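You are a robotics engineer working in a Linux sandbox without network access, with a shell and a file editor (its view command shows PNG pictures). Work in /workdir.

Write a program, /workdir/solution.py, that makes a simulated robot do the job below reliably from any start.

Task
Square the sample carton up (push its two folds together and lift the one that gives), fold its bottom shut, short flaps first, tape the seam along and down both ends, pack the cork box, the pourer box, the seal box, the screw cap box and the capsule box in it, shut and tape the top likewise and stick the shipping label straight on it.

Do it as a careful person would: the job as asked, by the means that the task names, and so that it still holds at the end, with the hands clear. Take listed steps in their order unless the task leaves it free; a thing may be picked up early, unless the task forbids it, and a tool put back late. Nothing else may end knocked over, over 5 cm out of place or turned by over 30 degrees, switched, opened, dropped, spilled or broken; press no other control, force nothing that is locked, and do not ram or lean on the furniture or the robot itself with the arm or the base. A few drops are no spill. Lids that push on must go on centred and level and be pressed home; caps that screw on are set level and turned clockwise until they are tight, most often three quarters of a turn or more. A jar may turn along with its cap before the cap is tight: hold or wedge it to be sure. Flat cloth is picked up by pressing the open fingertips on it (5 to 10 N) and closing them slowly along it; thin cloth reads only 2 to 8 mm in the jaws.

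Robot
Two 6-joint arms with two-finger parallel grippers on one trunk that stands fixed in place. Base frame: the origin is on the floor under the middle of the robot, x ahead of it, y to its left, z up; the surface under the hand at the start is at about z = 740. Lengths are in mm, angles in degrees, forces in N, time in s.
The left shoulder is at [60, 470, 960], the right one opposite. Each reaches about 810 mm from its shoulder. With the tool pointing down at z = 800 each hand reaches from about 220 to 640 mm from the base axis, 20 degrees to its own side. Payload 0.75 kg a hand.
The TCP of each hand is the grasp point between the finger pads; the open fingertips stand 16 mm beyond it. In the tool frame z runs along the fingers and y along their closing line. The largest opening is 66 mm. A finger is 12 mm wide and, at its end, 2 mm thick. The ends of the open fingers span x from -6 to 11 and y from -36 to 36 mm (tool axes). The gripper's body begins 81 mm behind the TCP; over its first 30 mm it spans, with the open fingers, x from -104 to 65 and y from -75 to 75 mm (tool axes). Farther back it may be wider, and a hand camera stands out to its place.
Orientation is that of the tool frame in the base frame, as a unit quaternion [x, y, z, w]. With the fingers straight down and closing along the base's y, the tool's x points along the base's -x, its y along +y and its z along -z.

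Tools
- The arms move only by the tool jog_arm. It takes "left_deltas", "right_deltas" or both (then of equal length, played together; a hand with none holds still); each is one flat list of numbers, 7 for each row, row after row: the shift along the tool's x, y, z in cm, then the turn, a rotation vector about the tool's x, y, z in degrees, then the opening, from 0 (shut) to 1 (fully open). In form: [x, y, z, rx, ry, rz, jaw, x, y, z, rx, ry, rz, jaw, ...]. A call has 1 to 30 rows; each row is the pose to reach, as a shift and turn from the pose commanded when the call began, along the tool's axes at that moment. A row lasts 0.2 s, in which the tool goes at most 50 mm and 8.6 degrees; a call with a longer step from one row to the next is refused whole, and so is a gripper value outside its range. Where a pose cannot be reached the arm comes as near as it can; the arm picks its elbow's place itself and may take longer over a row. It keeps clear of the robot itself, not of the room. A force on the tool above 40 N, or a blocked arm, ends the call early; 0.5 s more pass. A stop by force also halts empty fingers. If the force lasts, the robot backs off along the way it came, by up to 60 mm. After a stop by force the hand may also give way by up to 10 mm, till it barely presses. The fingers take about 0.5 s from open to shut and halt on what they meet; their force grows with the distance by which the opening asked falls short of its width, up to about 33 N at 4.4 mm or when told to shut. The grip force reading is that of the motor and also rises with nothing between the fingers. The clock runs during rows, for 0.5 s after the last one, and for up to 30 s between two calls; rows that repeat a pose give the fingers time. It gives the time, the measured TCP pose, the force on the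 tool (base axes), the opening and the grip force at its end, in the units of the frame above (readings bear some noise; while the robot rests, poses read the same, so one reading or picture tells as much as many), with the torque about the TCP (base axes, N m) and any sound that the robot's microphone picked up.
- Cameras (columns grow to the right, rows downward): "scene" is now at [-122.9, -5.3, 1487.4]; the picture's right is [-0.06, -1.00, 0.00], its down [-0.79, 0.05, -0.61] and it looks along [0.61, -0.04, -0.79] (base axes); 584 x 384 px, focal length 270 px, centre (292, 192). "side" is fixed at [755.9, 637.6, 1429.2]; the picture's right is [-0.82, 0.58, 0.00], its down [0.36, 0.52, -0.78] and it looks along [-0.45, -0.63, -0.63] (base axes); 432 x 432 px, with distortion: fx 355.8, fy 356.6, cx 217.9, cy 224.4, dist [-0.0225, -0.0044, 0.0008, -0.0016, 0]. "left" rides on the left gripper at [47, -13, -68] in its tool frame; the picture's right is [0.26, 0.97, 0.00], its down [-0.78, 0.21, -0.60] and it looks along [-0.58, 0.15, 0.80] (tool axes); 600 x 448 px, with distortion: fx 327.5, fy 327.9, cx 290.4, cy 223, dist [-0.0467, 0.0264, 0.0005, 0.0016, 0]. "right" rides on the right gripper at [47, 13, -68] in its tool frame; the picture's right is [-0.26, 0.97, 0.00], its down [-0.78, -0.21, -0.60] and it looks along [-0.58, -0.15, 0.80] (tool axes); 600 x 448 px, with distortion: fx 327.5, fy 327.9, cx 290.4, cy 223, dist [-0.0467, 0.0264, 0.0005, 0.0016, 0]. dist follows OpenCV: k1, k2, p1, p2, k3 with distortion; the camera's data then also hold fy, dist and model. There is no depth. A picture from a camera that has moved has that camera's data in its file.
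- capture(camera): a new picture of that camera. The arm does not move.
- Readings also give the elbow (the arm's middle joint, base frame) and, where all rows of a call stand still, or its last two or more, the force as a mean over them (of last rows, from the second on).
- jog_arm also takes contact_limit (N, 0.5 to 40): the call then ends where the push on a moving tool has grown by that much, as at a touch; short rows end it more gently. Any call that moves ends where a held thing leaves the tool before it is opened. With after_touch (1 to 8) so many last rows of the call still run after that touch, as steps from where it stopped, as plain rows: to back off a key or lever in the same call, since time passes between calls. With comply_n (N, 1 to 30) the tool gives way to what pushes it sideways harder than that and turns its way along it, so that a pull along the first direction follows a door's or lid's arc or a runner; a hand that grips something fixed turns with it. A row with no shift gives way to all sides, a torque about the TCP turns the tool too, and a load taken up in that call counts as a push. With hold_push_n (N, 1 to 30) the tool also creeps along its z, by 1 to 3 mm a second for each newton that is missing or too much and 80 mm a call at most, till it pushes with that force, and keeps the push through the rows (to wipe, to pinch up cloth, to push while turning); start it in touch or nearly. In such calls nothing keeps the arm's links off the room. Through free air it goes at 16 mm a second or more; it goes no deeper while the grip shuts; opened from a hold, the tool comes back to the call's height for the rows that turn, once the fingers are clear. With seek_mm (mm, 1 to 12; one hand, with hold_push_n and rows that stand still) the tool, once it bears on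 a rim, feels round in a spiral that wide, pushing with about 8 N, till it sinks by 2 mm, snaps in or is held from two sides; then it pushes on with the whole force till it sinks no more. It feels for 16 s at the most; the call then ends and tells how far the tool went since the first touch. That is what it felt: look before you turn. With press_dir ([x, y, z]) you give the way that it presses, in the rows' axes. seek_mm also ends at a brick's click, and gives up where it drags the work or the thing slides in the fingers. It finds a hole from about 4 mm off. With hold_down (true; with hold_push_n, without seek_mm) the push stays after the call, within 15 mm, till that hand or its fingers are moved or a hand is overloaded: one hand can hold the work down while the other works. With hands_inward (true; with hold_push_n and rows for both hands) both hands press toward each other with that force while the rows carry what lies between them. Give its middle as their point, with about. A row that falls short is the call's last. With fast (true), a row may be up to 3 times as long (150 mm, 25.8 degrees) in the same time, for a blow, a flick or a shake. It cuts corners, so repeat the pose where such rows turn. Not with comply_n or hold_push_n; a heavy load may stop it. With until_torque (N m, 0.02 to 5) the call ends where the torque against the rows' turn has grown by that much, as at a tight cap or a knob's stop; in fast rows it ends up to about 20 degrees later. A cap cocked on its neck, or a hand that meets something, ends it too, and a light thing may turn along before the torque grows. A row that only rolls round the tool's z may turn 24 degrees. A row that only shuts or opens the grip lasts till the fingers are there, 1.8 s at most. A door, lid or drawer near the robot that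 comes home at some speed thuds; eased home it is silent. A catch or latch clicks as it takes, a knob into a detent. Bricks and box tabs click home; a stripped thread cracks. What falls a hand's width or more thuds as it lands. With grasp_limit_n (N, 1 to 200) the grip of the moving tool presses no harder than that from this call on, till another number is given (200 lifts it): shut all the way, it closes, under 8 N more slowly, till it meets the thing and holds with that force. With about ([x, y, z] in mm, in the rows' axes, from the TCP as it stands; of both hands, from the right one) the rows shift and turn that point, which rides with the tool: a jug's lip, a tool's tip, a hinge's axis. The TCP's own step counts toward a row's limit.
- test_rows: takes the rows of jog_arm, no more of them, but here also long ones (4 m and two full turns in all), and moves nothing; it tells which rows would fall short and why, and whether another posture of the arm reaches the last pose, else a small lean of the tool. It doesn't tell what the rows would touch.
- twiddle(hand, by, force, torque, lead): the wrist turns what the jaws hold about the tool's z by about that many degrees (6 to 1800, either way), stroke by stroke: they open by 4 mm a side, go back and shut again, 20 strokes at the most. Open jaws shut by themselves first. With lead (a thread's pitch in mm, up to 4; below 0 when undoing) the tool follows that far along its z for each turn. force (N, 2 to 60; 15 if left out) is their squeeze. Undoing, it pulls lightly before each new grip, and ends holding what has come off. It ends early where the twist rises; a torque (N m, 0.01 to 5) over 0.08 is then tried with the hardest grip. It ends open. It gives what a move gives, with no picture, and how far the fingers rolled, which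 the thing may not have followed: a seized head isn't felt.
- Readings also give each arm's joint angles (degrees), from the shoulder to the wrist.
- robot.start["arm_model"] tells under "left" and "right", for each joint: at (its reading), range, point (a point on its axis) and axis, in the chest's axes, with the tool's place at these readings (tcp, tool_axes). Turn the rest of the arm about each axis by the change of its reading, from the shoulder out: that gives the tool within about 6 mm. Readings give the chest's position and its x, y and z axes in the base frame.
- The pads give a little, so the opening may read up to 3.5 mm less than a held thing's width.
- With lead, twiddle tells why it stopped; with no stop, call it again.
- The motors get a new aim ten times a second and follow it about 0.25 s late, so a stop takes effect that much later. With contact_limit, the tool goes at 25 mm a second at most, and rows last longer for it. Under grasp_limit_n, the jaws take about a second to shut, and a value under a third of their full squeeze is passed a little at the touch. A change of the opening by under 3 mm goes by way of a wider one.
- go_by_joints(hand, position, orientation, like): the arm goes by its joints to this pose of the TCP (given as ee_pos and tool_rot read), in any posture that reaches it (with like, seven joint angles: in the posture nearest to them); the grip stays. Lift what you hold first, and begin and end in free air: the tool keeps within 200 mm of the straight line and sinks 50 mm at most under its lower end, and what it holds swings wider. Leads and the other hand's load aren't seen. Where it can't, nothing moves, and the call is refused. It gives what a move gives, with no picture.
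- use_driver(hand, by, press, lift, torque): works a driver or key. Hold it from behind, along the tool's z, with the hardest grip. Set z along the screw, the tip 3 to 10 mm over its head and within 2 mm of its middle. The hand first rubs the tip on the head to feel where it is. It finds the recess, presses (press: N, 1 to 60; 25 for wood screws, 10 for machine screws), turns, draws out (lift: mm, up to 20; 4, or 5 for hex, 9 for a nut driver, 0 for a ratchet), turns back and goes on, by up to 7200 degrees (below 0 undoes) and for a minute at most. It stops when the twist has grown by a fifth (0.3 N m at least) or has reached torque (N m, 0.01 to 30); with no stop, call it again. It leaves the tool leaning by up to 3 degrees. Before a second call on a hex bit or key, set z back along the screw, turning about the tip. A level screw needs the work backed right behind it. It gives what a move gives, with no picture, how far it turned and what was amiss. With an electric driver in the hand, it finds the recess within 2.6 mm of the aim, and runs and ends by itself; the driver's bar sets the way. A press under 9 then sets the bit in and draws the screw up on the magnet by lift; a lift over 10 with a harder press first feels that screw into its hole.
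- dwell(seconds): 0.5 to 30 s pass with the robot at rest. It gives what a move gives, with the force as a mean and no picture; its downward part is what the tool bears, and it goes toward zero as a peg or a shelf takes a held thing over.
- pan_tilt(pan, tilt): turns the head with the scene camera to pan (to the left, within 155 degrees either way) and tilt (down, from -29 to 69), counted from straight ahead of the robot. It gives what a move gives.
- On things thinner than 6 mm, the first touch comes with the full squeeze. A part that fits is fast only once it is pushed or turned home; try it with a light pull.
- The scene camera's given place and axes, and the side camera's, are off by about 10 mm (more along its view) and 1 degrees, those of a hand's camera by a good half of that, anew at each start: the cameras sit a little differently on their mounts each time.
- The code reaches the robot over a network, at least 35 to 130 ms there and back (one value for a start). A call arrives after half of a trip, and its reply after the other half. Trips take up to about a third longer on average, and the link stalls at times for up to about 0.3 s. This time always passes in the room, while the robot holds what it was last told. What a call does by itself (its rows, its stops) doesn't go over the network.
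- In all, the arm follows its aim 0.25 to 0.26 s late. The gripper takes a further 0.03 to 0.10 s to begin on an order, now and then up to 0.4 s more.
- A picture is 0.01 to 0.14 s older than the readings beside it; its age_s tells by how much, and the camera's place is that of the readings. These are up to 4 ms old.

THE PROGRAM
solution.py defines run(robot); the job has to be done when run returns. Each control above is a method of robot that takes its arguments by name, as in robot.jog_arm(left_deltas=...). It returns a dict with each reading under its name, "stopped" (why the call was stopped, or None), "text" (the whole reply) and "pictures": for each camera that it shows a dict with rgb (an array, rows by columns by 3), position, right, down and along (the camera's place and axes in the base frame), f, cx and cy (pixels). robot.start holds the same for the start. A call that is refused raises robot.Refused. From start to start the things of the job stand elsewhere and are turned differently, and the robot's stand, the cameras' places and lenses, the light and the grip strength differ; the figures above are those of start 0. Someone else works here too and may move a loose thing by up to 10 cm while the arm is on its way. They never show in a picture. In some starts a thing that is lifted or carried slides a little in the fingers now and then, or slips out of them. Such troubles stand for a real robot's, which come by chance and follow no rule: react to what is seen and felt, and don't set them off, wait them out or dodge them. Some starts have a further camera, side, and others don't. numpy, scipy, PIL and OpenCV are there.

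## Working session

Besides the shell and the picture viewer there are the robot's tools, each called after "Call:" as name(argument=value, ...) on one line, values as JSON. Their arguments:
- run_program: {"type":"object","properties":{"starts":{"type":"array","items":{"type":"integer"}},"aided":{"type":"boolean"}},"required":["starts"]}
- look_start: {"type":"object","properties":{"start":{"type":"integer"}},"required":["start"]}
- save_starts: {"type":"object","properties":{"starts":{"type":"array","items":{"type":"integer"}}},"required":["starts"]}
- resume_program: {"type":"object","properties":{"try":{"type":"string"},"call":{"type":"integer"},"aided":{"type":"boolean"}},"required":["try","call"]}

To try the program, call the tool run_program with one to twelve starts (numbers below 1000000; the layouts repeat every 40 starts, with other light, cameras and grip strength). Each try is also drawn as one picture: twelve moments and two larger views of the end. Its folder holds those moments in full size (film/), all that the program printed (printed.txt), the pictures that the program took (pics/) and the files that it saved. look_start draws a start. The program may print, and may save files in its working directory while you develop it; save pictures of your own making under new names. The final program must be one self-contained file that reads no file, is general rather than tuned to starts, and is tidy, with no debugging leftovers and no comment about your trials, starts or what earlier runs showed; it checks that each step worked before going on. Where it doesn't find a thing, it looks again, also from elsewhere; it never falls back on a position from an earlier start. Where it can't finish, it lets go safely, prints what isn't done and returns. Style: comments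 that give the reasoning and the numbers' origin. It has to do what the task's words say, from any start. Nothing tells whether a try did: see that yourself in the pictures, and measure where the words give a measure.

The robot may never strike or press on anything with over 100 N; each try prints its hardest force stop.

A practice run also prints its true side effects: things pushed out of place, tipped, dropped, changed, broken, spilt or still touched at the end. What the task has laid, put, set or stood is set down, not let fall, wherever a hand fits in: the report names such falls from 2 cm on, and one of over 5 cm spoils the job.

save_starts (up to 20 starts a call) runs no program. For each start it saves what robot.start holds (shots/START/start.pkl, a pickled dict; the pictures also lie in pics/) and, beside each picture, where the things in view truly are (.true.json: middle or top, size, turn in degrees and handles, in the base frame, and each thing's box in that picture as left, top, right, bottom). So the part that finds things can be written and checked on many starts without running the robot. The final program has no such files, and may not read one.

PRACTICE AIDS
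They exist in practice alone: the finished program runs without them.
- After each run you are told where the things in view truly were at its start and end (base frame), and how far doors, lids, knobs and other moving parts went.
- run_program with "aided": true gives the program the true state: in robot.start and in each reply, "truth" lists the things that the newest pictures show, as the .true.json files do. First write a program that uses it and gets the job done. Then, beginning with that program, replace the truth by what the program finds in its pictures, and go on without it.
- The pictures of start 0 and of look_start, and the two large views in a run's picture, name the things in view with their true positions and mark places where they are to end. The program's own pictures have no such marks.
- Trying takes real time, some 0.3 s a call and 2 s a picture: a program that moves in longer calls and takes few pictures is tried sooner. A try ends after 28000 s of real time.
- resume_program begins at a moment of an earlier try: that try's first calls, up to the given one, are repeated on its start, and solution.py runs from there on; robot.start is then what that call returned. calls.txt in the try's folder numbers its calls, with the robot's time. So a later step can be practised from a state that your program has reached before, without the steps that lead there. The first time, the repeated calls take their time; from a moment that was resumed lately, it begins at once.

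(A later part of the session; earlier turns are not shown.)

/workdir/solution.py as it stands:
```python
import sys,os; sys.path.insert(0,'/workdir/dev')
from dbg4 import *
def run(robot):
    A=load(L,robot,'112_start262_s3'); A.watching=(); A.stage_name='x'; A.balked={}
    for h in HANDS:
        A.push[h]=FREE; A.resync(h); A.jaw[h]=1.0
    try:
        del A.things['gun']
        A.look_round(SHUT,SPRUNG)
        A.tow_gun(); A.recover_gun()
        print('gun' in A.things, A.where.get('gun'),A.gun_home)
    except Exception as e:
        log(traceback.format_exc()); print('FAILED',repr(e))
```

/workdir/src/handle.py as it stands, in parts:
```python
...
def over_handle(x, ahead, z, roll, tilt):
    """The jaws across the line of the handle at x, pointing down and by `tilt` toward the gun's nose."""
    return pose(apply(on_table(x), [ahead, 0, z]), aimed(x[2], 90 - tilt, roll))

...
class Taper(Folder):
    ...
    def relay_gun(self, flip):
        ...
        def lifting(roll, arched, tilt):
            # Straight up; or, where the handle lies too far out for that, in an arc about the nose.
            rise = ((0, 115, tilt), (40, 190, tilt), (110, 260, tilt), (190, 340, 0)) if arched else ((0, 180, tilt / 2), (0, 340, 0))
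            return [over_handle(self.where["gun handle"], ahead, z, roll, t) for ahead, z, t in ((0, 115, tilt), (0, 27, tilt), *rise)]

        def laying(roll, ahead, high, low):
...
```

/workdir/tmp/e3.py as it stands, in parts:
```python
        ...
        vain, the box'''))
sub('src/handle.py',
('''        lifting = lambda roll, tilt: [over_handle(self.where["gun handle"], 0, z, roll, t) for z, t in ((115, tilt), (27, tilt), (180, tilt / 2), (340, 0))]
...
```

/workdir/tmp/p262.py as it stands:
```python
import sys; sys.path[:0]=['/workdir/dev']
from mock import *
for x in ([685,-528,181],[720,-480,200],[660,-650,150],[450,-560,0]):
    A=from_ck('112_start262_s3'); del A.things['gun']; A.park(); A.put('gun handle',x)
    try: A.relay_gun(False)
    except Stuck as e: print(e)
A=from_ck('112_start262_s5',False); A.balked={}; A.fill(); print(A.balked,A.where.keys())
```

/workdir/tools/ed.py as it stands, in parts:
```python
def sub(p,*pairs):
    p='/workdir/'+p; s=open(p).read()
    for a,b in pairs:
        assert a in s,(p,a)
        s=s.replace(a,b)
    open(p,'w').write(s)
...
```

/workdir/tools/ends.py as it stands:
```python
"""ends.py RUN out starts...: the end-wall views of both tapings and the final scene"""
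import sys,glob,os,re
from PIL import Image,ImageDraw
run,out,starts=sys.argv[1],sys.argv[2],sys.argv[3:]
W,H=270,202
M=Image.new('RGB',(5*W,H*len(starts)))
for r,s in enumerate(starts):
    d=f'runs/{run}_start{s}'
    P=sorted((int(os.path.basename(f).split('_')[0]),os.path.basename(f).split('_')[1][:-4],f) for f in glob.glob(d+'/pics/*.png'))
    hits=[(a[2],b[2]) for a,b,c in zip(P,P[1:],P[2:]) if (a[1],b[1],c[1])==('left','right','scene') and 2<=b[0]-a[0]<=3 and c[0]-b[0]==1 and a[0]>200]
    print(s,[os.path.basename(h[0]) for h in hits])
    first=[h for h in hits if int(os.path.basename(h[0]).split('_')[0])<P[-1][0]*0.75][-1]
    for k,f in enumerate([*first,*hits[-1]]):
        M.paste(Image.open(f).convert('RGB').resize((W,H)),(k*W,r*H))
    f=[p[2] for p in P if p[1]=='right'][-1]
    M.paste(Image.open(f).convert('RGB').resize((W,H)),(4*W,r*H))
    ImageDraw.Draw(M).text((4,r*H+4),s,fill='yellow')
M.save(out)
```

```bash
cd /workdir; cp final_113.py solution.py; d=$(ls -dt runs/* | head -1); echo $d; cut -c1-170 $d/log.txt | tail -22; python tools/build.py tmp/final_117.py && diff final_113.py tmp/final_117.py
```

```text
runs/116_start262
307 v0 spot label [655.  97.  -3.] 100.0
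307 v0 spot cork [519. 379.  30.] 95.5
307 v0 spot pourer [447. 305. 147.] 83.3
307 v0 spot seal [545. 109.   4.] 100.0
307 v0 spot screw cap [361. 398.   2.] 87.5
307 v0 spot capsule [336. 299.  90.] 87.5
307 v0 carton [ 401.2 -194.8  -49.     0.7   87.    87.    48.7   50.9] 92.7
307 v0 carton [ 401.9 -195.3  -49.     0.6   90.    90.    89.8   90.4] 89.2
310 v2 spot tape roll [ 657. -358.   -1.] 77.5
310 v2 draw the tape gun nearer (array([-165.75, -193.13]), (25, 55, 0)) 24.8
315 v4 spot tape roll [ 658. -360.   -1.] 82.5
319 v5 spot gun handle [ 681. -533.  180.] 87.5
322 v7 spot gun [ 391. -491. -181.] 87.2
322 v7 hub 1.0 None
322 v7 lay the tape gun back 180 5.9
328 v9 spot gun handle [ 676. -536.  177.] 38.1
331 v11 spot gun handle [ 668. -534.  177.] 60.3
331 v11 lay the tape gun back 180 5.9
337 v13 spot gun handle [ 665. -530.  179.] 74.4
350 v14 spot gun handle [ 328. -555.   -2.] 95.5
353 v16 spot gun [ 596. -597.   -3.] 79.1
353 v16 hub 1.0 None
2834 lines
1435c1435
<         self.balked = set()  # the boxes at which a hand was stopped
---
>         self.balked = {}  # box -> the grips with which a hand was stopped or got no hold of it
1469c1469
<         chosen = [None]
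---
>         chosen, options = [None], [grip for grip in options if grip not in self.balked.get(name, ())]
1483c1483
<         self.balked.add(name)
---
>         self.balked.setdefault(name, []).append(chosen[0])
1485d1484
<         self.balked.remove(name)
1487a1487
>         del self.balked[name]
1511,1512c1511,1512
<         """The hand has to hold the box at about the tilt that its slot needs; where it cannot, or only just, or has been
<         stopped trying, the box is first set aside with an easier grip."""
---
>         """The hand has to hold the box at about the tilt that its slot needs; where it cannot, or only just, or has tried in
>         vain, the box is first set aside with an easier grip."""
2293,2294c2293,2299
<         lifting = lambda roll, tilt: [over_handle(self.where["gun handle"], 0, z, roll, t)
<                                       for z, t in ((115, tilt), (27, tilt), (180, tilt / 2), (340, 0))]
---
> 
>         def lifting(roll, arched, tilt):
>             # Straight up; or, where the handle lies too far out for that, in an arc about the nose.
>             rise = ((0, 115, tilt), (40, 190, tilt), (110, 260, tilt),
>                     (190, 340, 0)) if arched else ((0, 180, tilt / 2), (0, 340, 0))
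>             return [over_handle(self.where["gun handle"], ahead, z, roll, t)
>                     for ahead, z, t in ((0, 115, tilt), (0, 27, tilt), *rise)]
2304c2309,2310
<             ups = {roll: best_of([lifting(roll, tilt) for tilt in (0, 20, -20, 35)], rate, 8) for roll in (0, 180)}
---
>             ups = {roll: best_of([lifting(roll, *style) for style in product((False, True), (0, 20, -20, 35, -35))], rate, 8)
>                    for roll in (0, 180)}
```

```bash
cd /workdir; export OMP_NUM_THREADS=1 OPENBLAS_NUM_THREADS=1; cat > tmp/e4.py <<'E'
import sys; sys.path.insert(0,'tools')
from ed import sub
sub('src/handle.py',
('''            rise = ((0, 115, tilt), (40, 190, tilt), (110, 260, tilt), (190, 340, 0)) if arched else ((0, 180, tilt / 2), (0, 340, 0))
            return [over_handle(self.where["gun handle"], ahead, z, roll, t) for ahead, z, t in ((0, 115, tilt), (0, 27, tilt), *rise)]
''','''            straight = (0, 180, tilt / 2), (0, 340, 0)
            arc = (0, 115, tilt), (40, 190, tilt), (110, 260, tilt), (190, 340, 0)
            stops = (0, 115, tilt), (0, 27, tilt), *(arc if arched else straight)
            return [over_handle(self.where["gun handle"], ahead, z, roll, t) for ahead, z, t in stops]
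'''))
E
python tmp/e4.py && python tools/build.py && python -c "import solution" && (python tmp/p262.py & python tmp/d1.py 10 26; wait); cp solution.py final_117.py; rm -rf src_117; cp -r src src_117; grep -n -i "open(\|pickle\|truth\|# dev\|sys.path\|start [0-9]\|trial" solution.py; grep -n "^import\|^from" solution.py
```

```text
2834 lines
   lay the tape gun back 180 5.9
   lay the tape gun back 0 -1.2
   lay the tape gun back 0 8.6
   lay the tape gun back 0 8.0
{} dict_keys(['leaflet', 'label', 'gun'])
10 33s 176 T [370,-190,-49]:12 B [360,-130,-90]:16 P [355,-40,-77,1]:8 F [360,-120,-90]:10 S [460,380,120]:13 D 0 
26 32s 191 T [370,-190,-49]:12 B [360,-130,-90]:16 P [355,-40,-77,1]:8 F [380,-100,-90]:11 S [400,360,0]:11 [280,360,0]:10 [520,340,30]:11 [300,280,0]:10 D 0 
1802:    def crack_open(self, height):
1849:        opened = self.crack_open(height)
13:import copy
14:from collections import namedtuple
15:from contextlib import ExitStack, suppress
16:from functools import cache
17:from itertools import product
19:import cv2
20:import numpy as np
21:from scipy.ndimage import map_coordinates
22:from scipy.optimize import least_squares
23:from scipy.spatial import ConvexHull
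24:from scipy.spatial.distance import cdist
25:from scipy.spatial.transform import Rotation as Rot
```

Call:
run_program(starts=[246,248,250,252,254,256,261,263,266,269,272,275])

```text
start 246: the program ran to its end; ended at 1150 s after 618 calls; force stops 0; side effects: none; picture: runs/117_start246/film.png
truly, at the start (base frame, mm): sample carton middle [325.0, -168.0, 742.0], turned -76.0 degrees; cork box middle [306.0, 231.0, 759.0], turned -143.0 degrees; sample carton inside top [282.0, -179.0, 828.0], turned -76.0 degrees; pourer box middle [448.0, 234.0, 760.0], turned 20.0 degrees; seal box middle [475.0, 49.0, 757.0], turned 179.0 degrees; screw cap box middle [334.0, 42.0, 758.0], turned -80.0 degrees; capsule box middle [430.0, 141.0, 760.0], turned -19.0 degrees; shipping label middle [589.0, 25.0, 815.0], turned -63.0 degrees; sample carton left wall middle [317.0, -134.0, 749.0], turned to 2.0 degrees (shut 90.0, open 0.0); sample carton front top flap middle [416.0, -146.0, 742.0], turned to 0.0 degrees (shut 90.0, open 0.0); sample carton left top flap middle [404.0, -113.0, 749.0], turned to 0.0 degrees (shut 90.0, open 0.0); sample carton back wall middle [365.0, -334.0, 752.0], turned to 178.0 degrees (shut 90.0, open 0.0); sample carton back top flap middle [456.0, -312.0, 752.0], turned to 0.0 degrees (shut 90.0, open 0.0); sample carton left bottom flap middle [230.0, -155.0, 749.0], turned to 0.0 degrees (shut 90.0, open 0.0); sample carton front bottom flap middle [234.0, -190.0, 742.0], turned to 0.0 degrees (shut 90.0, open 0.0); sample carton back bottom flap middle [274.0, -355.0, 752.0], turned to 0.0 degrees (shut 90.0, open 0.0)
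truly, at the end (base frame, mm): cork box middle [425.0, -243.0, 766.0], turned 134.0 degrees; sample carton inside top [383.0, -194.0, 748.0], turned -46.0 degrees; pourer box middle [427.0, -235.0, 805.0], turned -45.0 degrees; seal box middle [382.0, -118.0, 764.0], turned 136.0 degrees; screw cap box middle [331.0, -180.0, 765.0], turned 134.0 degrees; capsule box middle [335.0, -178.0, 803.0], turned 134.0 degrees; shipping label middle [418.0, -163.0, 845.0], turned -136.0 degrees; red tape gun middle [406.0, -649.0, 769.0], turned 5.0 degrees; clamp disc middle [325.0, 715.0, 750.0], turned -90.0 degrees
truly, parts that move: sample carton left wall turns from 90 (shut) to 0 (open) degrees: 2 at the start, 2 to 127.9 on the way, 89.7 at the end; sample carton front top flap turns from 90 (shut) to 0 (open) degrees: 0 at the start, -0.1 to 90.3 on the way, 90.2 at the end; sample carton left top flap turns from 90 (shut) to 0 (open) degrees: 0 at the start, 0 to 99.7 on the way, 89.9 at the end; sample carton back wall turns from 90 (shut) to 0 (open) degrees: 178 at the start, 52.1 to 178 on the way, 90.3 at the end; sample carton back top flap turns from 90 (shut) to 0 (open) degrees: 0 at the start, 0 to 90.3 on the way, 89.7 at the end; sample carton left bottom flap turns from 90 (shut) to 0 (open) degrees: 0 at the start, 0 to 99.4 on the way, 89.7 at the end; sample carton front bottom flap turns from 90 (shut) to 0 (open) degrees: 0 at the start, -1.5 to 90.3 on the way, 90 at the end; sample carton back bottom flap turns from 90 (shut) to 0 (open) degrees: 0 at the start, -2.5 to 90.3 on the way, 90 at the end
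The carton is packed, taped and labelled.

start 248: the program ran to its end; ended at 1088 s after 603 calls; force stops 0; side effects: none; picture: runs/117_start248/film.png
truly, at the start (base frame, mm): sample carton middle [445.0, -165.0, 742.0], turned -90.0 degrees; cork box middle [326.0, 32.0, 759.0], turned -162.0 degrees; sample carton inside top [400.0, -165.0, 828.0], turned -90.0 degrees; pourer box middle [420.0, 50.0, 760.0], turned -93.0 degrees; seal box middle [342.0, 160.0, 757.0], turned -141.0 degrees; screw cap box middle [372.0, 253.0, 758.0], turned -11.0 degrees; capsule box middle [498.0, 204.0, 760.0], turned -21.0 degrees; shipping label middle [605.0, 60.0, 815.0], turned -90.0 degrees; sample carton left bottom flap middle [355.0, -130.0, 749.0], turned to 0.0 degrees (shut 90.0, open 0.0); sample carton front bottom flap middle [351.0, -165.0, 742.0], turned to 0.0 degrees (shut 90.0, open 0.0); sample carton left wall middle [445.0, -130.0, 749.0], turned to 2.0 degrees (shut 90.0, open 0.0); sample carton back bottom flap middle [351.0, -335.0, 752.0], turned to 0.0 degrees (shut 90.0, open 0.0); sample carton left top flap middle [535.0, -130.0, 749.0], turned to 0.0 degrees (shut 90.0, open 0.0); sample carton front top flap middle [539.0, -165.0, 742.0], turned to 0.0 degrees (shut 90.0, open 0.0); sample carton back wall middle [445.0, -335.0, 752.0], turned to 178.0 degrees (shut 90.0, open 0.0); sample carton right bottom flap middle [355.0, -370.0, 745.0], turned to -0.0 degrees (shut 90.0, open 0.0)
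truly, at the end (base frame, mm): cork box middle [403.0, -219.0, 766.0], turned 134.0 degrees; sample carton inside top [367.0, -180.0, 748.0], turned -47.0 degrees; pourer box middle [415.0, -227.0, 805.0], turned -46.0 degrees; seal box middle [361.0, -114.0, 764.0], turned 133.0 degrees; screw cap box middle [315.0, -164.0, 765.0], turned 133.0 degrees; capsule box middle [318.0, -161.0, 803.0], turned -46.0 degrees; shipping label middle [401.0, -151.0, 845.0], turned -137.0 degrees; clamp disc middle [375.0, 765.0, 750.0], turned -90.0 degrees; red tape gun middle [481.0, -606.0, 769.0], turned 9.0 degrees
truly, parts that move: sample carton left bottom flap turns from 90 (shut) to 0 (open) degrees: 0 at the start, 0 to 106.2 on the way, 89.7 at the end; sample carton front bottom flap turns from 90 (shut) to 0 (open) degrees: 0 at the start, -0.5 to 90.3 on the way, 90 at the end; sample carton left wall turns from 90 (shut) to 0 (open) degrees: 2 at the start, 2 to 128.1 on the way, 89.7 at the end; sample carton back bottom flap turns from 90 (shut) to 0 (open) degrees: 0 at the start, -1.4 to 90.3 on the way, 90 at the end; sample carton left top flap turns from 90 (shut) to 0 (open) degrees: 0 at the start, 0 to 99.7 on the way, 89.9 at the end; sample carton front top flap turns from 90 (shut) to 0 (open) degrees: 0 at the start, -0.2 to 90.3 on the way, 90.2 at the end; sample carton back wall turns from 90 (shut) to 0 (open) degrees: 178 at the start, 51.9 to 178 on the way, 90.3 at the end; sample carton right bottom flap turns from 90 (shut) to 0 (open) degrees: -0 at the start, -0 to 105.7 on the way, 89.7 at the end
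Trying again, as the tape gun is not in the jaws.
The carton is packed, taped and labelled.

start 250: the program ran to its end; ended at 1116 s after 575 calls; force stops 0; side effects: none; picture: runs/117_start250/film.png
truly, at the start (base frame, mm): sample carton middle [414.0, -164.0, 742.0], turned -87.0 degrees; cork box middle [443.0, 165.0, 759.0], turned -163.0 degrees; sample carton inside top [369.0, -167.0, 828.0], turned -87.0 degrees; pourer box middle [429.0, 56.0, 760.0], turned -40.0 degrees; seal box middle [549.0, 268.0, 757.0], turned 93.0 degrees; screw cap box middle [306.0, 205.0, 758.0], turned 39.0 degrees; capsule box middle [380.0, 312.0, 760.0], turned 1.0 degrees; shipping label middle [603.0, 74.0, 815.0], turned -54.0 degrees; sample carton left bottom flap middle [322.0, -134.0, 749.0], turned to 0.0 degrees (shut 90.0, open 0.0); sample carton front bottom flap middle [320.0, -170.0, 742.0], turned to 0.0 degrees (shut 90.0, open 0.0); sample carton left wall middle [412.0, -129.0, 749.0], turned to 2.0 degrees (shut 90.0, open 0.0); sample carton left top flap middle [502.0, -124.0, 749.0], turned to 0.0 degrees (shut 90.0, open 0.0); sample carton front top flap middle [508.0, -159.0, 742.0], turned to 0.0 degrees (shut 90.0, open 0.0); sample carton back bottom flap middle [330.0, -339.0, 752.0], turned to 0.0 degrees (shut 90.0, open 0.0); sample carton back wall middle [423.0, -334.0, 752.0], turned to 178.0 degrees (shut 90.0, open 0.0); label feeder middle [624.0, 89.0, 777.0], turned -54.0 degrees
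truly, at the end (base frame, mm): cork box middle [413.0, -220.0, 766.0], turned -46.0 degrees; sample carton inside top [382.0, -184.0, 748.0], turned -45.0 degrees; pourer box middle [426.0, -232.0, 805.0], turned 134.0 degrees; seal box middle [376.0, -116.0, 764.0], turned -43.0 degrees; screw cap box middle [323.0, -166.0, 765.0], turned -46.0 degrees; capsule box middle [329.0, -165.0, 803.0], turned 134.0 degrees; shipping label middle [411.0, -152.0, 845.0], turned -134.0 degrees; clamp disc middle [325.0, 815.0, 750.0], turned -90.0 degrees; red tape gun middle [501.0, -587.0, 769.0], turned 4.0 degrees
truly, parts that move: sample carton left bottom flap turns from 90 (shut) to 0 (open) degrees: 0 at the start, 0 to 95.2 on the way, 89.7 at the end; sample carton front bottom flap turns from 90 (shut) to 0 (open) degrees: 0 at the start, 0 to 90.3 on the way, 90 at the end; sample carton left wall turns from 90 (shut) to 0 (open) degrees: 2 at the start, 2 to 129 on the way, 89.6 at the end; sample carton left top flap turns from 90 (shut) to 0 (open) degrees: 0 at the start, 0 to 99.7 on the way, 90 at the end; sample carton front top flap turns from 90 (shut) to 0 (open) degrees: 0 at the start, 0 to 90.3 on the way, 90.2 at the end; sample carton back bottom flap turns from 90 (shut) to 0 (open) degrees: 0 at the start, -0.1 to 90.3 on the way, 90 at the end; sample carton back wall turns from 90 (shut) to 0 (open) degrees: 178 at the start, 51 to 178 on the way, 90.4 at the end; sample carton right bottom flap turns from 90 (shut) to 0 (open) degrees: -0 at the start, -0 to 98.6 on the way, 89.7 at the end
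The carton is packed, taped and labelled.

start 252: the program ran to its end; ended at 1054 s after 567 calls; force stops 0; side effects: none; picture: runs/117_start252/film.png
truly, at the start (base frame, mm): sample carton middle [395.0, -115.0, 742.0], turned -90.0 degrees; cork box middle [285.0, 90.0, 759.0], turned -86.0 degrees; sample carton inside top [350.0, -115.0, 828.0], turned -90.0 degrees; pourer box middle [370.0, 100.0, 760.0], turned -93.0 degrees; seal box middle [394.0, 279.0, 757.0], turned 107.0 degrees; screw cap box middle [298.0, 219.0, 758.0], turned -60.0 degrees; capsule box middle [480.0, 253.0, 760.0], turned 80.0 degrees; shipping label middle [555.0, 110.0, 815.0], turned -90.0 degrees; sample carton left bottom flap middle [305.0, -80.0, 749.0], turned to 0.0 degrees (shut 90.0, open 0.0); sample carton front bottom flap middle [301.0, -115.0, 742.0], turned to 0.0 degrees (shut 90.0, open 0.0); sample carton left wall middle [395.0, -80.0, 749.0], turned to 2.0 degrees (shut 90.0, open 0.0); sample carton left top flap middle [485.0, -80.0, 749.0], turned to 0.0 degrees (shut 90.0, open 0.0); sample carton front top flap middle [489.0, -115.0, 742.0], turned to 0.0 degrees (shut 90.0, open 0.0); sample carton back bottom flap middle [301.0, -285.0, 752.0], turned to 0.0 degrees (shut 90.0, open 0.0); sample carton back wall middle [395.0, -285.0, 752.0], turned to 178.0 degrees (shut 90.0, open 0.0); sample carton right bottom flap middle [305.0, -320.0, 745.0], turned to -0.0 degrees (shut 90.0, open 0.0)
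truly, at the end (base frame, mm): cork box middle [423.0, -234.0, 766.0], turned 131.0 degrees; sample carton inside top [379.0, -190.0, 748.0], turned -50.0 degrees; pourer box middle [421.0, -235.0, 805.0], turned -48.0 degrees; seal box middle [377.0, -124.0, 764.0], turned -47.0 degrees; screw cap box middle [327.0, -172.0, 765.0], turned 133.0 degrees; capsule box middle [331.0, -164.0, 803.0], turned -49.0 degrees; shipping label middle [415.0, -159.0, 845.0], turned -139.0 degrees; red tape gun middle [427.0, -556.0, 769.0], turned 10.0 degrees; clamp disc middle [325.0, 815.0, 750.0], turned -90.0 degrees
truly, parts that move: sample carton left bottom flap turns from 90 (shut) to 0 (open) degrees: 0 at the start, 0 to 96.8 on the way, 89.7 at the end; sample carton front bottom flap turns from 90 (shut) to 0 (open) degrees: 0 at the start, -0.7 to 90.3 on the way, 90 at the end; sample carton left wall turns from 90 (shut) to 0 (open) degrees: 2 at the start, 2 to 127.2 on the way, 89.4 at the end; sample carton left top flap turns from 90 (shut) to 0 (open) degrees: 0 at the start, 0 to 99.7 on the way, 90 at the end; sample carton front top flap turns from 90 (shut) to 0 (open) degrees: 0 at the start, 0 to 90.3 on the way, 90.3 at the end; sample carton back bottom flap turns from 90 (shut) to 0 (open) degrees: 0 at the start, -1.8 to 90.3 on the way, 90 at the end; sample carton back wall turns from 90 (shut) to 0 (open) degrees: 178 at the start, 52.8 to 178 on the way, 90.6 at the end; sample carton right bottom flap turns from 90 (shut) to 0 (open) degrees: -0 at the start, -0 to 106.3 on the way, 89.7 at the end
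The carton is packed, taped and labelled.

start 254: the program ran to its end; ended at 1175 s after 605 calls; force stops 0; side effects: none; picture: runs/117_start254/film.png
truly, at the start (base frame, mm): cork box middle [302.0, 179.0, 759.0], turned -21.0 degrees; sample carton inside top [275.0, -171.0, 828.0], turned -71.0 degrees; pourer box middle [320.0, 45.0, 760.0], turned 45.0 degrees; seal box middle [492.0, 133.0, 757.0], turned -65.0 degrees; screw cap box middle [289.0, 346.0, 758.0], turned 20.0 degrees; capsule box middle [427.0, 282.0, 760.0], turned 133.0 degrees; shipping label middle [592.0, 99.0, 815.0], turned -103.0 degrees; sample carton left wall middle [305.0, -123.0, 749.0], turned to 2.0 degrees (shut 90.0, open 0.0); sample carton left top flap middle [390.0, -93.0, 749.0], turned to 0.0 degrees (shut 90.0, open 0.0); sample carton front top flap middle [405.0, -125.0, 742.0], turned to 0.0 degrees (shut 90.0, open 0.0); sample carton left bottom flap middle [220.0, -153.0, 749.0], turned to 0.0 degrees (shut 90.0, open 0.0); sample carton front bottom flap middle [228.0, -187.0, 742.0], turned to 0.0 degrees (shut 90.0, open 0.0); sample carton back wall middle [373.0, -317.0, 752.0], turned to 178.0 degrees (shut 90.0, open 0.0); sample carton back top flap middle [461.0, -285.0, 752.0], turned to 0.0 degrees (shut 90.0, open 0.0); label feeder middle [617.0, 93.0, 777.0], turned -103.0 degrees; sample carton back bottom flap middle [284.0, -348.0, 752.0], turned to 0.0 degrees (shut 90.0, open 0.0)
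truly, at the end (base frame, mm): cork box middle [428.0, -242.0, 766.0], turned -50.0 degrees; sample carton inside top [382.0, -191.0, 748.0], turned -48.0 degrees; pourer box middle [427.0, -243.0, 805.0], turned -50.0 degrees; seal box middle [394.0, -117.0, 764.0], turned -49.0 degrees; screw cap box middle [321.0, -165.0, 765.0], turned -50.0 degrees; capsule box middle [336.0, -165.0, 803.0], turned -50.0 degrees; shipping label middle [415.0, -156.0, 845.0], turned -138.0 degrees
truly, parts that move: sample carton left wall turns from 90 (shut) to 0 (open) degrees: 2 at the start, 2 to 128.8 on the way, 89.9 at the end; sample carton left top flap turns from 90 (shut) to 0 (open) degrees: 0 at the start, 0 to 99.9 on the way, 89.9 at the end; sample carton front top flap turns from 90 (shut) to 0 (open) degrees: 0 at the start, -1.1 to 90.3 on the way, 90.2 at the end; sample carton left bottom flap turns from 90 (shut) to 0 (open) degrees: 0 at the start, 0 to 109.7 on the way, 89.7 at the end; sample carton front bottom flap turns from 90 (shut) to 0 (open) degrees: 0 at the start, -0.3 to 90.3 on the way, 90 at the end; sample carton back wall turns from 90 (shut) to 0 (open) degrees: 178 at the start, 51.2 to 178 on the way, 90.1 at the end; sample carton back top flap turns from 90 (shut) to 0 (open) degrees: 0 at the start, -1.8 to 90.3 on the way, 89.8 at the end; sample carton back bottom flap turns from 90 (shut) to 0 (open) degrees: 0 at the start, 0 to 90.3 on the way, 90 at the end
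The carton is packed, taped and labelled.

start 256: the program ran to its end; ended at 1230 s after 634 calls; force stops 0; side effects: none; picture: runs/117_start256/film.png
truly, at the start (base frame, mm): sample carton middle [454.0, -174.0, 742.0], turned -85.0 degrees; cork box middle [335.0, 96.0, 759.0], turned -103.0 degrees; sample carton inside top [410.0, -178.0, 828.0], turned -85.0 degrees; pourer box middle [628.0, -93.0, 760.0], turned 80.0 degrees; seal box middle [500.0, 38.0, 757.0], turned -110.0 degrees; screw cap box middle [465.0, 197.0, 758.0], turned -90.0 degrees; capsule box middle [597.0, 168.0, 760.0], turned -6.0 degrees; shipping label middle [597.0, 56.0, 815.0], turned -92.0 degrees; sample carton left bottom flap middle [362.0, -147.0, 749.0], turned to 0.0 degrees (shut 90.0, open 0.0); sample carton front bottom flap middle [361.0, -182.0, 742.0], turned to 0.0 degrees (shut 90.0, open 0.0); sample carton left wall middle [451.0, -139.0, 749.0], turned to 2.0 degrees (shut 90.0, open 0.0); sample carton back bottom flap middle [375.0, -351.0, 752.0], turned to 0.0 degrees (shut 90.0, open 0.0); sample carton left top flap middle [541.0, -132.0, 749.0], turned to 0.0 degrees (shut 90.0, open 0.0); sample carton back wall middle [468.0, -344.0, 752.0], turned to 178.0 degrees (shut 90.0, open 0.0); sample carton front top flap middle [548.0, -167.0, 742.0], turned to 0.0 degrees (shut 90.0, open 0.0); sample carton right bottom flap middle [381.0, -386.0, 745.0], turned to -0.0 degrees (shut 90.0, open 0.0)
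truly, at the end (base frame, mm): sample carton middle [459.0, -139.0, 792.0], turned -49.0 degrees; cork box middle [438.0, -245.0, 766.0], turned 132.0 degrees; sample carton inside top [394.0, -196.0, 748.0], turned -49.0 degrees; pourer box middle [440.0, -249.0, 805.0], turned 131.0 degrees; seal box middle [395.0, -130.0, 764.0], turned 132.0 degrees; screw cap box middle [341.0, -177.0, 765.0], turned 133.0 degrees; capsule box middle [343.0, -172.0, 803.0], turned 132.0 degrees; shipping label middle [423.0, -170.0, 845.0], turned -140.0 degrees; clamp disc middle [375.0, 765.0, 750.0], turned -90.0 degrees
truly, parts that move: sample carton left bottom flap turns from 90 (shut) to 0 (open) degrees: 0 at the start, 0 to 99.9 on the way, 89.7 at the end; sample carton front bottom flap turns from 90 (shut) to 0 (open) degrees: 0 at the start, 0 to 90.3 on the way, 90 at the end; sample carton left wall turns from 90 (shut) to 0 (open) degrees: 2 at the start, 2 to 128.7 on the way, 89.8 at the end; sample carton back bottom flap turns from 90 (shut) to 0 (open) degrees: 0 at the start, 0 to 90.3 on the way, 90 at the end; sample carton left top flap turns from 90 (shut) to 0 (open) degrees: 0 at the start, 0 to 99.7 on the way, 90 at the end; sample carton back wall turns from 90 (shut) to 0 (open) degrees: 178 at the start, 51.3 to 178 on the way, 90.2 at the end; sample carton front top flap turns from 90 (shut) to 0 (open) degrees: 0 at the start, -0.4 to 90.3 on the way, 90.3 at the end; sample carton right bottom flap turns from 90 (shut) to 0 (open) degrees: -0 at the start, -0 to 100.8 on the way, 89.7 at the end
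The carton is packed, taped and labelled.

start 261: the program ran to its end; ended at 1122 s after 598 calls; force stops 1, the hardest at 41 N; side effects: none; picture: runs/117_start261/film.png
truly, at the start (base frame, mm): sample carton middle [471.0, -64.0, 742.0], turned -94.0 degrees; cork box middle [328.0, 128.0, 759.0], turned 94.0 degrees; sample carton inside top [427.0, -61.0, 828.0], turned -94.0 degrees; pourer box middle [407.0, 133.0, 760.0], turned -103.0 degrees; seal box middle [522.0, 172.0, 757.0], turned -100.0 degrees; screw cap box middle [351.0, 303.0, 758.0], turned 11.0 degrees; capsule box middle [605.0, 275.0, 760.0], turned 88.0 degrees; shipping label middle [628.0, 136.0, 815.0], turned -103.0 degrees; sample carton left bottom flap middle [384.0, -23.0, 749.0], turned to 0.0 degrees (shut 90.0, open 0.0); sample carton front bottom flap middle [378.0, -58.0, 742.0], turned to 0.0 degrees (shut 90.0, open 0.0); clamp disc middle [375.0, 865.0, 750.0], turned -90.0 degrees; sample carton left wall middle [474.0, -29.0, 749.0], turned to 2.0 degrees (shut 90.0, open 0.0); sample carton back bottom flap middle [366.0, -227.0, 752.0], turned to 0.0 degrees (shut 90.0, open 0.0); sample carton back wall middle [460.0, -234.0, 752.0], turned to 178.0 degrees (shut 90.0, open 0.0); sample carton right bottom flap middle [368.0, -263.0, 745.0], turned to -0.0 degrees (shut 90.0, open 0.0); sample carton left top flap middle [563.0, -35.0, 749.0], turned to 0.0 degrees (shut 90.0, open 0.0)
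truly, at the end (base frame, mm): sample carton middle [448.0, -126.0, 792.0], turned -49.0 degrees; cork box middle [428.0, -237.0, 766.0], turned -50.0 degrees; sample carton inside top [383.0, -183.0, 748.0], turned -49.0 degrees; pourer box middle [424.0, -231.0, 805.0], turned -51.0 degrees; seal box middle [385.0, -114.0, 764.0], turned 130.0 degrees; screw cap box middle [327.0, -161.0, 765.0], turned -49.0 degrees; capsule box middle [336.0, -166.0, 803.0], turned -48.0 degrees; shipping label middle [416.0, -147.0, 845.0], turned -139.0 degrees
truly, parts that move: sample carton left bottom flap turns from 90 (shut) to 0 (open) degrees: 0 at the start, 0 to 100.1 on the way, 89.7 at the end; sample carton front bottom flap turns from 90 (shut) to 0 (open) degrees: 0 at the start, 0 to 90.3 on the way, 90 at the end; sample carton left wall turns from 90 (shut) to 0 (open) degrees: 2 at the start, 2 to 131.3 on the way, 89.5 at the end; sample carton back bottom flap turns from 90 (shut) to 0 (open) degrees: 0 at the start, 0 to 90.3 on the way, 90 at the end; sample carton back wall turns from 90 (shut) to 0 (open) degrees: 178 at the start, 48.7 to 178 on the way, 90.5 at the end; sample carton right bottom flap turns from 90 (shut) to 0 (open) degrees: -0 at the start, -0 to 100.7 on the way, 89.7 at the end; sample carton left top flap turns from 90 (shut) to 0 (open) degrees: 0 at the start, -0.2 to 99.8 on the way, 90 at the end; sample carton front top flap turns from 90 (shut) to 0 (open) degrees: 0 at the start, -0.3 to 90.3 on the way, 90.3 at the end
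The carton is packed, taped and labelled.

start 263: the program ran to its end; ended at 1099 s after 577 calls; force stops 0; side effects: none; picture: runs/117_start263/film.png
truly, at the start (base frame, mm): sample carton middle [296.0, -134.0, 742.0], turned -82.0 degrees; cork box middle [316.0, 66.0, 759.0], turned 163.0 degrees; sample carton inside top [252.0, -140.0, 828.0], turned -82.0 degrees; pourer box middle [387.0, 320.0, 760.0], turned -26.0 degrees; seal box middle [459.0, 110.0, 757.0], turned 56.0 degrees; screw cap box middle [308.0, 187.0, 758.0], turned -158.0 degrees; capsule box middle [533.0, 224.0, 760.0], turned -40.0 degrees; shipping label middle [564.0, 85.0, 815.0], turned -102.0 degrees; sample carton left wall middle [291.0, -99.0, 749.0], turned to 2.0 degrees (shut 90.0, open 0.0); sample carton left top flap middle [380.0, -86.0, 749.0], turned to 0.0 degrees (shut 90.0, open 0.0); sample carton front top flap middle [389.0, -121.0, 742.0], turned to 0.0 degrees (shut 90.0, open 0.0); sample carton left bottom flap middle [202.0, -111.0, 749.0], turned to 0.0 degrees (shut 90.0, open 0.0); sample carton front bottom flap middle [203.0, -146.0, 742.0], turned to 0.0 degrees (shut 90.0, open 0.0); label feeder middle [589.0, 79.0, 777.0], turned -102.0 degrees; sample carton back wall middle [319.0, -302.0, 752.0], turned to 178.0 degrees (shut 90.0, open 0.0); sample carton back top flap middle [412.0, -289.0, 752.0], turned to 0.0 degrees (shut 90.0, open 0.0)
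truly, at the end (base frame, mm): sample carton middle [444.0, -131.0, 792.0], turned -49.0 degrees; cork box middle [413.0, -230.0, 766.0], turned 129.0 degrees; sample carton inside top [378.0, -188.0, 748.0], turned -49.0 degrees; pourer box middle [414.0, -236.0, 805.0], turned -51.0 degrees; seal box middle [376.0, -116.0, 764.0], turned 128.0 degrees; capsule box middle [329.0, -164.0, 803.0], turned 129.0 degrees; shipping label middle [414.0, -153.0, 845.0], turned -138.0 degrees; clamp disc middle [325.0, 815.0, 750.0], turned -90.0 degrees
truly, parts that move: sample carton left wall turns from 90 (shut) to 0 (open) degrees: 2 at the start, 2 to 126.6 on the way, 89.3 at the end; sample carton left top flap turns from 90 (shut) to 0 (open) degrees: 0 at the start, 0 to 99.8 on the way, 90 at the end; sample carton front top flap turns from 90 (shut) to 0 (open) degrees: 0 at the start, -0.9 to 90.3 on the way, 90.3 at the end; sample carton left bottom flap turns from 90 (shut) to 0 (open) degrees: 0 at the start, 0 to 102.4 on the way, 89.7 at the end; sample carton front bottom flap turns from 90 (shut) to 0 (open) degrees: 0 at the start, -0.3 to 90.3 on the way, 90 at the end; sample carton back wall turns from 90 (shut) to 0 (open) degrees: 178 at the start, 53.4 to 178 on the way, 90.7 at the end; sample carton back top flap turns from 90 (shut) to 0 (open) degrees: 0 at the start, -1.3 to 90.3 on the way, 89.8 at the end; sample carton back bottom flap turns from 90 (shut) to 0 (open) degrees: 0 at the start, -0.1 to 90.3 on the way, 90 at the end
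The carton is packed, taped and labelled.

start 266: the program ran to its end; ended at 1252 s after 676 calls; force stops 0; side effects: none; picture: runs/117_start266/film.png
truly, at the start (base frame, mm): sample carton middle [428.0, -141.0, 742.0], turned -90.0 degrees; cork box middle [295.0, 75.0, 759.0], turned -87.0 degrees; sample carton inside top [383.0, -141.0, 828.0], turned -90.0 degrees; pourer box middle [366.0, 53.0, 760.0], turned -93.0 degrees; seal box middle [450.0, 64.0, 757.0], turned 164.0 degrees; screw cap box middle [292.0, 189.0, 758.0], turned 85.0 degrees; capsule box middle [438.0, 238.0, 760.0], turned -9.0 degrees; shipping label middle [572.0, 122.0, 815.0], turned -80.0 degrees; sample carton left bottom flap middle [338.0, -105.0, 749.0], turned to 0.0 degrees (shut 90.0, open 0.0); sample carton front bottom flap middle [334.0, -140.0, 742.0], turned to 0.0 degrees (shut 90.0, open 0.0); label feeder middle [598.0, 126.0, 777.0], turned -80.0 degrees; sample carton left wall middle [428.0, -105.0, 749.0], turned to 2.0 degrees (shut 90.0, open 0.0); sample carton back bottom flap middle [334.0, -310.0, 752.0], turned to 0.0 degrees (shut 90.0, open 0.0); sample carton back wall middle [428.0, -310.0, 752.0], turned to 178.0 degrees (shut 90.0, open 0.0); sample carton left top flap middle [518.0, -105.0, 749.0], turned to 0.0 degrees (shut 90.0, open 0.0); sample carton front top flap middle [521.0, -141.0, 742.0], turned to 0.0 degrees (shut 90.0, open 0.0)
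truly, at the end (base frame, mm): cork box middle [449.0, -236.0, 766.0], turned 136.0 degrees; sample carton inside top [396.0, -191.0, 748.0], turned -45.0 degrees; pourer box middle [442.0, -236.0, 805.0], turned 135.0 degrees; seal box middle [389.0, -113.0, 764.0], turned -45.0 degrees; screw cap box middle [341.0, -172.0, 765.0], turned -42.0 degrees; capsule box middle [347.0, -172.0, 803.0], turned 136.0 degrees; shipping label middle [426.0, -158.0, 845.0], turned -135.0 degrees; red tape gun middle [416.0, -569.0, 769.0], turned 2.0 degrees; clamp disc middle [325.0, 765.0, 750.0], turned -90.0 degrees
truly, parts that move: sample carton left bottom flap turns from 90 (shut) to 0 (open) degrees: 0 at the start, 0 to 112.4 on the way, 89.7 at the end; sample carton front bottom flap turns from 90 (shut) to 0 (open) degrees: 0 at the start, 0 to 90.3 on the way, 90 at the end; sample carton left wall turns from 90 (shut) to 0 (open) degrees: 2 at the start, 2 to 126.8 on the way, 89.6 at the end; sample carton back bottom flap turns from 90 (shut) to 0 (open) degrees: 0 at the start, 0 to 90.3 on the way, 90 at the end; sample carton back wall turns from 90 (shut) to 0 (open) degrees: 178 at the start, 53.2 to 178 on the way, 90.4 at the end; sample carton left top flap turns from 90 (shut) to 0 (open) degrees: 0 at the start, -1.8 to 99.7 on the way, 90 at the end; sample carton front top flap turns from 90 (shut) to 0 (open) degrees: 0 at the start, -1.3 to 90.3 on the way, 90.3 at the end; sample carton back top flap turns from 90 (shut) to 0 (open) degrees: 0 at the start, -1.5 to 90.3 on the way, 89.7 at the end
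Trying again, as the tape gun hangs askew.
The carton is packed, taped and labelled.

start 269: the program ran to its end; ended at 1040 s after 566 calls; force stops 0; side effects: none; picture: runs/117_start269/film.png
truly, at the start (base frame, mm): sample carton middle [445.0, -65.0, 742.0], turned -90.0 degrees; cork box middle [335.0, 140.0, 759.0], turned -86.0 degrees; sample carton inside top [400.0, -65.0, 828.0], turned -90.0 degrees; pourer box middle [420.0, 150.0, 760.0], turned -93.0 degrees; seal box middle [500.0, 160.0, 757.0], turned 126.0 degrees; screw cap box middle [367.0, 302.0, 758.0], turned -54.0 degrees; capsule box middle [482.0, 302.0, 760.0], turned -142.0 degrees; shipping label middle [605.0, 160.0, 815.0], turned -90.0 degrees; sample carton left bottom flap middle [355.0, -30.0, 749.0], turned to 0.0 degrees (shut 90.0, open 0.0); sample carton front bottom flap middle [351.0, -65.0, 742.0], turned to 0.0 degrees (shut 90.0, open 0.0); sample carton left wall middle [445.0, -30.0, 749.0], turned to 2.0 degrees (shut 90.0, open 0.0); sample carton back bottom flap middle [351.0, -235.0, 752.0], turned to 0.0 degrees (shut 90.0, open 0.0); label feeder middle [631.0, 160.0, 777.0], turned -90.0 degrees; sample carton right bottom flap middle [355.0, -270.0, 745.0], turned to -0.0 degrees (shut 90.0, open 0.0); sample carton back wall middle [445.0, -235.0, 752.0], turned to 178.0 degrees (shut 90.0, open 0.0); sample carton left top flap middle [535.0, -30.0, 749.0], turned to 0.0 degrees (shut 90.0, open 0.0)
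truly, at the end (base frame, mm): cork box middle [412.0, -239.0, 766.0], turned 129.0 degrees; sample carton inside top [378.0, -194.0, 748.0], turned -51.0 degrees; pourer box middle [412.0, -242.0, 805.0], turned -51.0 degrees; seal box middle [394.0, -132.0, 764.0], turned -57.0 degrees; screw cap box middle [327.0, -179.0, 765.0], turned 127.0 degrees; capsule box middle [327.0, -171.0, 803.0], turned 127.0 degrees; shipping label middle [410.0, -163.0, 845.0], turned -140.0 degrees
truly, parts that move: sample carton left bottom flap turns from 90 (shut) to 0 (open) degrees: 0 at the start, 0 to 101.6 on the way, 89.7 at the end; sample carton front bottom flap turns from 90 (shut) to 0 (open) degrees: 0 at the start, -2 to 90.3 on the way, 90 at the end; sample carton left wall turns from 90 (shut) to 0 (open) degrees: 2 at the start, 2 to 128 on the way, 89.9 at the end; sample carton back bottom flap turns from 90 (shut) to 0 (open) degrees: 0 at the start, -3.1 to 90.3 on the way, 90 at the end; sample carton right bottom flap turns from 90 (shut) to 0 (open) degrees: -0 at the start, -0 to 100.1 on the way, 89.7 at the end; sample carton back wall turns from 90 (shut) to 0 (open) degrees: 178 at the start, 52 to 178 on the way, 90.1 at the end; sample carton left top flap turns from 90 (shut) to 0 (open) degrees: 0 at the start, 0 to 99.7 on the way, 90 at the end; sample carton front top flap turns from 90 (shut) to 0 (open) degrees: 0 at the start, 0 to 90.3 on the way, 90.2 at the end
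The carton is packed, taped and labelled.

start 272: the program ran to its end; ended at 1200 s after 669 calls; force stops 0; side effects: none; picture: runs/117_start272/film.png
truly, at the start (base frame, mm): sample carton middle [514.0, -149.0, 742.0], turned -118.0 degrees; cork box middle [321.0, -7.0, 759.0], turned -71.0 degrees; sample carton inside top [474.0, -128.0, 828.0], turned -118.0 degrees; pourer box middle [509.0, 139.0, 760.0], turned -33.0 degrees; seal box middle [500.0, 40.0, 757.0], turned -88.0 degrees; screw cap box middle [375.0, 138.0, 758.0], turned 120.0 degrees; capsule box middle [492.0, 247.0, 760.0], turned 30.0 degrees; shipping label middle [625.0, 62.0, 815.0], turned -85.0 degrees; sample carton back bottom flap middle [350.0, -254.0, 752.0], turned to 0.0 degrees (shut 90.0, open 0.0); sample carton right bottom flap middle [337.0, -287.0, 745.0], turned to -0.0 degrees (shut 90.0, open 0.0); sample carton front bottom flap middle [431.0, -104.0, 742.0], turned to 0.0 degrees (shut 90.0, open 0.0); sample carton left bottom flap middle [451.0, -75.0, 749.0], turned to 0.0 degrees (shut 90.0, open 0.0); sample carton back wall middle [433.0, -298.0, 752.0], turned to 178.0 degrees (shut 90.0, open 0.0); sample carton left wall middle [530.0, -118.0, 749.0], turned to 2.0 degrees (shut 90.0, open 0.0); sample carton back top flap middle [515.0, -343.0, 752.0], turned to 0.0 degrees (shut 90.0, open 0.0); sample carton front top flap middle [596.0, -194.0, 742.0], turned to 0.0 degrees (shut 90.0, open 0.0)
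truly, at the end (base frame, mm): sample carton middle [470.0, -145.0, 792.0], turned -51.0 degrees; cork box middle [444.0, -239.0, 766.0], turned 128.0 degrees; pourer box middle [446.0, -242.0, 805.0], turned -53.0 degrees; seal box middle [408.0, -132.0, 764.0], turned 129.0 degrees; screw cap box middle [348.0, -172.0, 765.0], turned -51.0 degrees; capsule box middle [350.0, -173.0, 803.0], turned -51.0 degrees; shipping label middle [439.0, -174.0, 845.0], turned -140.0 degrees; clamp disc middle [375.0, 765.0, 750.0], turned -90.0 degrees
truly, parts that move: sample carton back bottom flap turns from 90 (shut) to 0 (open) degrees: 0 at the start, 0 to 90.3 on the way, 90 at the end; sample carton right bottom flap turns from 90 (shut) to 0 (open) degrees: -0 at the start, -0 to 99.8 on the way, 89.7 at the end; sample carton front bottom flap turns from 90 (shut) to 0 (open) degrees: 0 at the start, 0 to 90.3 on the way, 90 at the end; sample carton left bottom flap turns from 90 (shut) to 0 (open) degrees: 0 at the start, 0 to 102.6 on the way, 89.7 at the end; sample carton back wall turns from 90 (shut) to 0 (open) degrees: 178 at the start, 50.2 to 178 on the way, 89.7 at the end; sample carton left wall turns from 90 (shut) to 0 (open) degrees: 2 at the start, 2 to 129.8 on the way, 90.3 at the end; sample carton back top flap turns from 90 (shut) to 0 (open) degrees: 0 at the start, -1.9 to 90.3 on the way, 89.8 at the end; sample carton front top flap turns from 90 (shut) to 0 (open) degrees: 0 at the start, 0 to 90.3 on the way, 90.1 at the end
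The carton is packed, taped and labelled.

start 275: the program ran to its end; ended at 1258 s after 699 calls; force stops 0; side effects: none; picture: runs/117_start275/film.png
truly, at the start (base frame, mm): sample carton middle [496.0, -176.0, 742.0], turned -82.0 degrees; cork box middle [309.0, -8.0, 759.0], turned -89.0 degrees; sample carton inside top [452.0, -183.0, 828.0], turned -82.0 degrees; pourer box middle [416.0, 98.0, 760.0], turned -76.0 degrees; seal box middle [330.0, 107.0, 757.0], turned -115.0 degrees; screw cap box middle [414.0, 245.0, 758.0], turned -17.0 degrees; capsule box middle [556.0, 249.0, 760.0], turned 59.0 degrees; shipping label middle [566.0, 75.0, 815.0], turned -80.0 degrees; clamp disc middle [375.0, 765.0, 750.0], turned -90.0 degrees; sample carton left bottom flap middle [402.0, -154.0, 749.0], turned to 0.0 degrees (shut 90.0, open 0.0); sample carton front bottom flap middle [403.0, -189.0, 742.0], turned to 0.0 degrees (shut 90.0, open 0.0); sample carton left wall middle [491.0, -142.0, 749.0], turned to 2.0 degrees (shut 90.0, open 0.0); sample carton back bottom flap middle [426.0, -358.0, 752.0], turned to 0.0 degrees (shut 90.0, open 0.0)
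truly, at the end (base frame, mm): cork box middle [428.0, -243.0, 766.0], turned 132.0 degrees; sample carton inside top [380.0, -191.0, 748.0], turned -47.0 degrees; pourer box middle [419.0, -240.0, 805.0], turned 131.0 degrees; seal box middle [382.0, -119.0, 764.0], turned 134.0 degrees; screw cap box middle [327.0, -173.0, 765.0], turned 133.0 degrees; capsule box middle [328.0, -168.0, 803.0], turned -47.0 degrees; shipping label middle [413.0, -161.0, 845.0], turned -137.0 degrees; clamp disc middle [375.0, 765.0, 750.0], turned -90.0 degrees
truly, parts that move: sample carton left bottom flap turns from 90 (shut) to 0 (open) degrees: 0 at the start, 0 to 102.1 on the way, 89.7 at the end; sample carton front bottom flap turns from 90 (shut) to 0 (open) degrees: 0 at the start, -0.1 to 90.3 on the way, 90 at the end; sample carton left wall turns from 90 (shut) to 0 (open) degrees: 2 at the start, 2 to 128.9 on the way, 89.5 at the end; sample carton back bottom flap turns from 90 (shut) to 0 (open) degrees: 0 at the start, -0.1 to 90.3 on the way, 90 at the end; sample carton left top flap turns from 90 (shut) to 0 (open) degrees: 0 at the start, 0 to 99.7 on the way, 90 at the end; sample carton front top flap turns from 90 (shut) to 0 (open) degrees: 0 at the start, 0 to 90.3 on the way, 90.3 at the end; sample carton back wall turns from 90 (shut) to 0 (open) degrees: 178 at the start, 51.1 to 178 on the way, 90.5 at the end; sample carton right bottom flap turns from 90 (shut) to 0 (open) degrees: -0 at the start, -0 to 101.5 on the way, 89.7 at the end
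Trying again, as the flaps do not fold.
The carton is packed, taped and labelled.
```

```bash
cd /workdir; cmp solution.py final_117.py && cmp solution.py runs/117_start275/solution.py && echo same; sed -i "s/2<=b\[0\]-a\[0\]<=3/2<=b[0]-a[0]<=4/" tools/ends.py; python tools/ends.py 117 tmp/a.png 246 248 250 252 254 256; python tools/ends.py 117 tmp/b.png 261 263 266 269 272 275; cat runs/117_start261/printed.txt; grep -v "jog_arm$\|capture$\|pan_tilt$" runs/117_start261/calls.txt | head; ls runs/117_start248/pics | grep png | awk -F_ '$1>255' | tr '\n' ' ' | cut -c1-2600
```

```text
same
246 ['298_left.png', '362_left.png', '546_left.png', '608_left.png']
248 ['260_left.png', '326_left.png', '530_left.png', '590_left.png']
250 ['243_left.png', '308_left.png', '493_left.png', '556_left.png']
252 ['229_left.png', '294_left.png', '494_left.png', '556_left.png']
254 ['248_left.png', '310_left.png', '532_left.png', '591_left.png']
256 ['292_left.png', '356_left.png', '568_left.png', '626_left.png']
261 ['268_left.png', '332_left.png', '526_left.png', '587_left.png']
263 ['241_left.png', '304_left.png', '499_left.png', '561_left.png']
266 ['280_left.png', '342_left.png', '545_left.png', '578_left.png', '586_left.png', '646_left.png']
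269 ['229_left.png', '293_left.png', '493_left.png', '556_left.png']
272 ['321_left.png', '385_left.png', '598_left.png', '660_left.png']
275 ['267_left.png', '331_left.png', '630_left.png', '686_left.png']
The carton is packed, taped and labelled.
256_left.png 257_right.png 259_scene.png 260_left.png 263_right.png 264_scene.png 267_scene.png 268_right.png 276_left.png 286_left.png 288_left.png 290_left.png 292_left.png 294_left.png 319_scene.png 320_scene.png 322_right.png 323_scene.png 326_left.png 328_right.png 329_scene.png 330_scene.png 335_scene.png 336_left.png 337_right.png 342_scene.png 343_left.png 344_right.png 345_scene.png 352_scene.png 353_left.png 354_right.png 360_scene.png 361_left.png 362_right.png 366_scene.png 367_left.png 371_scene.png 378_scene.png 379_left.png 382_scene.png 383_left.png 387_scene.png 395_scene.png 396_left.png 399_scene.png 400_left.png 404_scene.png 411_scene.png 412_left.png 417_scene.png 418_left.png 422_scene.png 430_scene.png 431_left.png 433_left.png 438_scene.png 439_left.png 443_scene.png 451_scene.png 452_left.png 453_scene.png 456_scene.png 457_left.png 458_right.png 463_scene.png 464_left.png 465_right.png 471_scene.png 472_left.png 473_right.png 478_scene.png 479_left.png 480_right.png 483_scene.png 484_left.png 485_right.png 510_scene.png 511_left.png 512_right.png 518_scene.png 519_left.png 520_right.png 525_scene.png 526_left.png 527_right.png 529_scene.png 530_left.png 533_right.png 534_scene.png 537_scene.png 538_right.png 546_left.png 555_left.png 557_left.png 559_left.png 561_left.png 563_left.png 584_scene.png 585_right.png 587_scene.png 590_left.png 592_right.png 593_scene.png 594_scene.png 596_left.png 597_scene.png 599_scene.png 600_left.png 608_right.png 612_scene.png 613_left.png 614_right.png 634_right.png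 635_scene.png 
```

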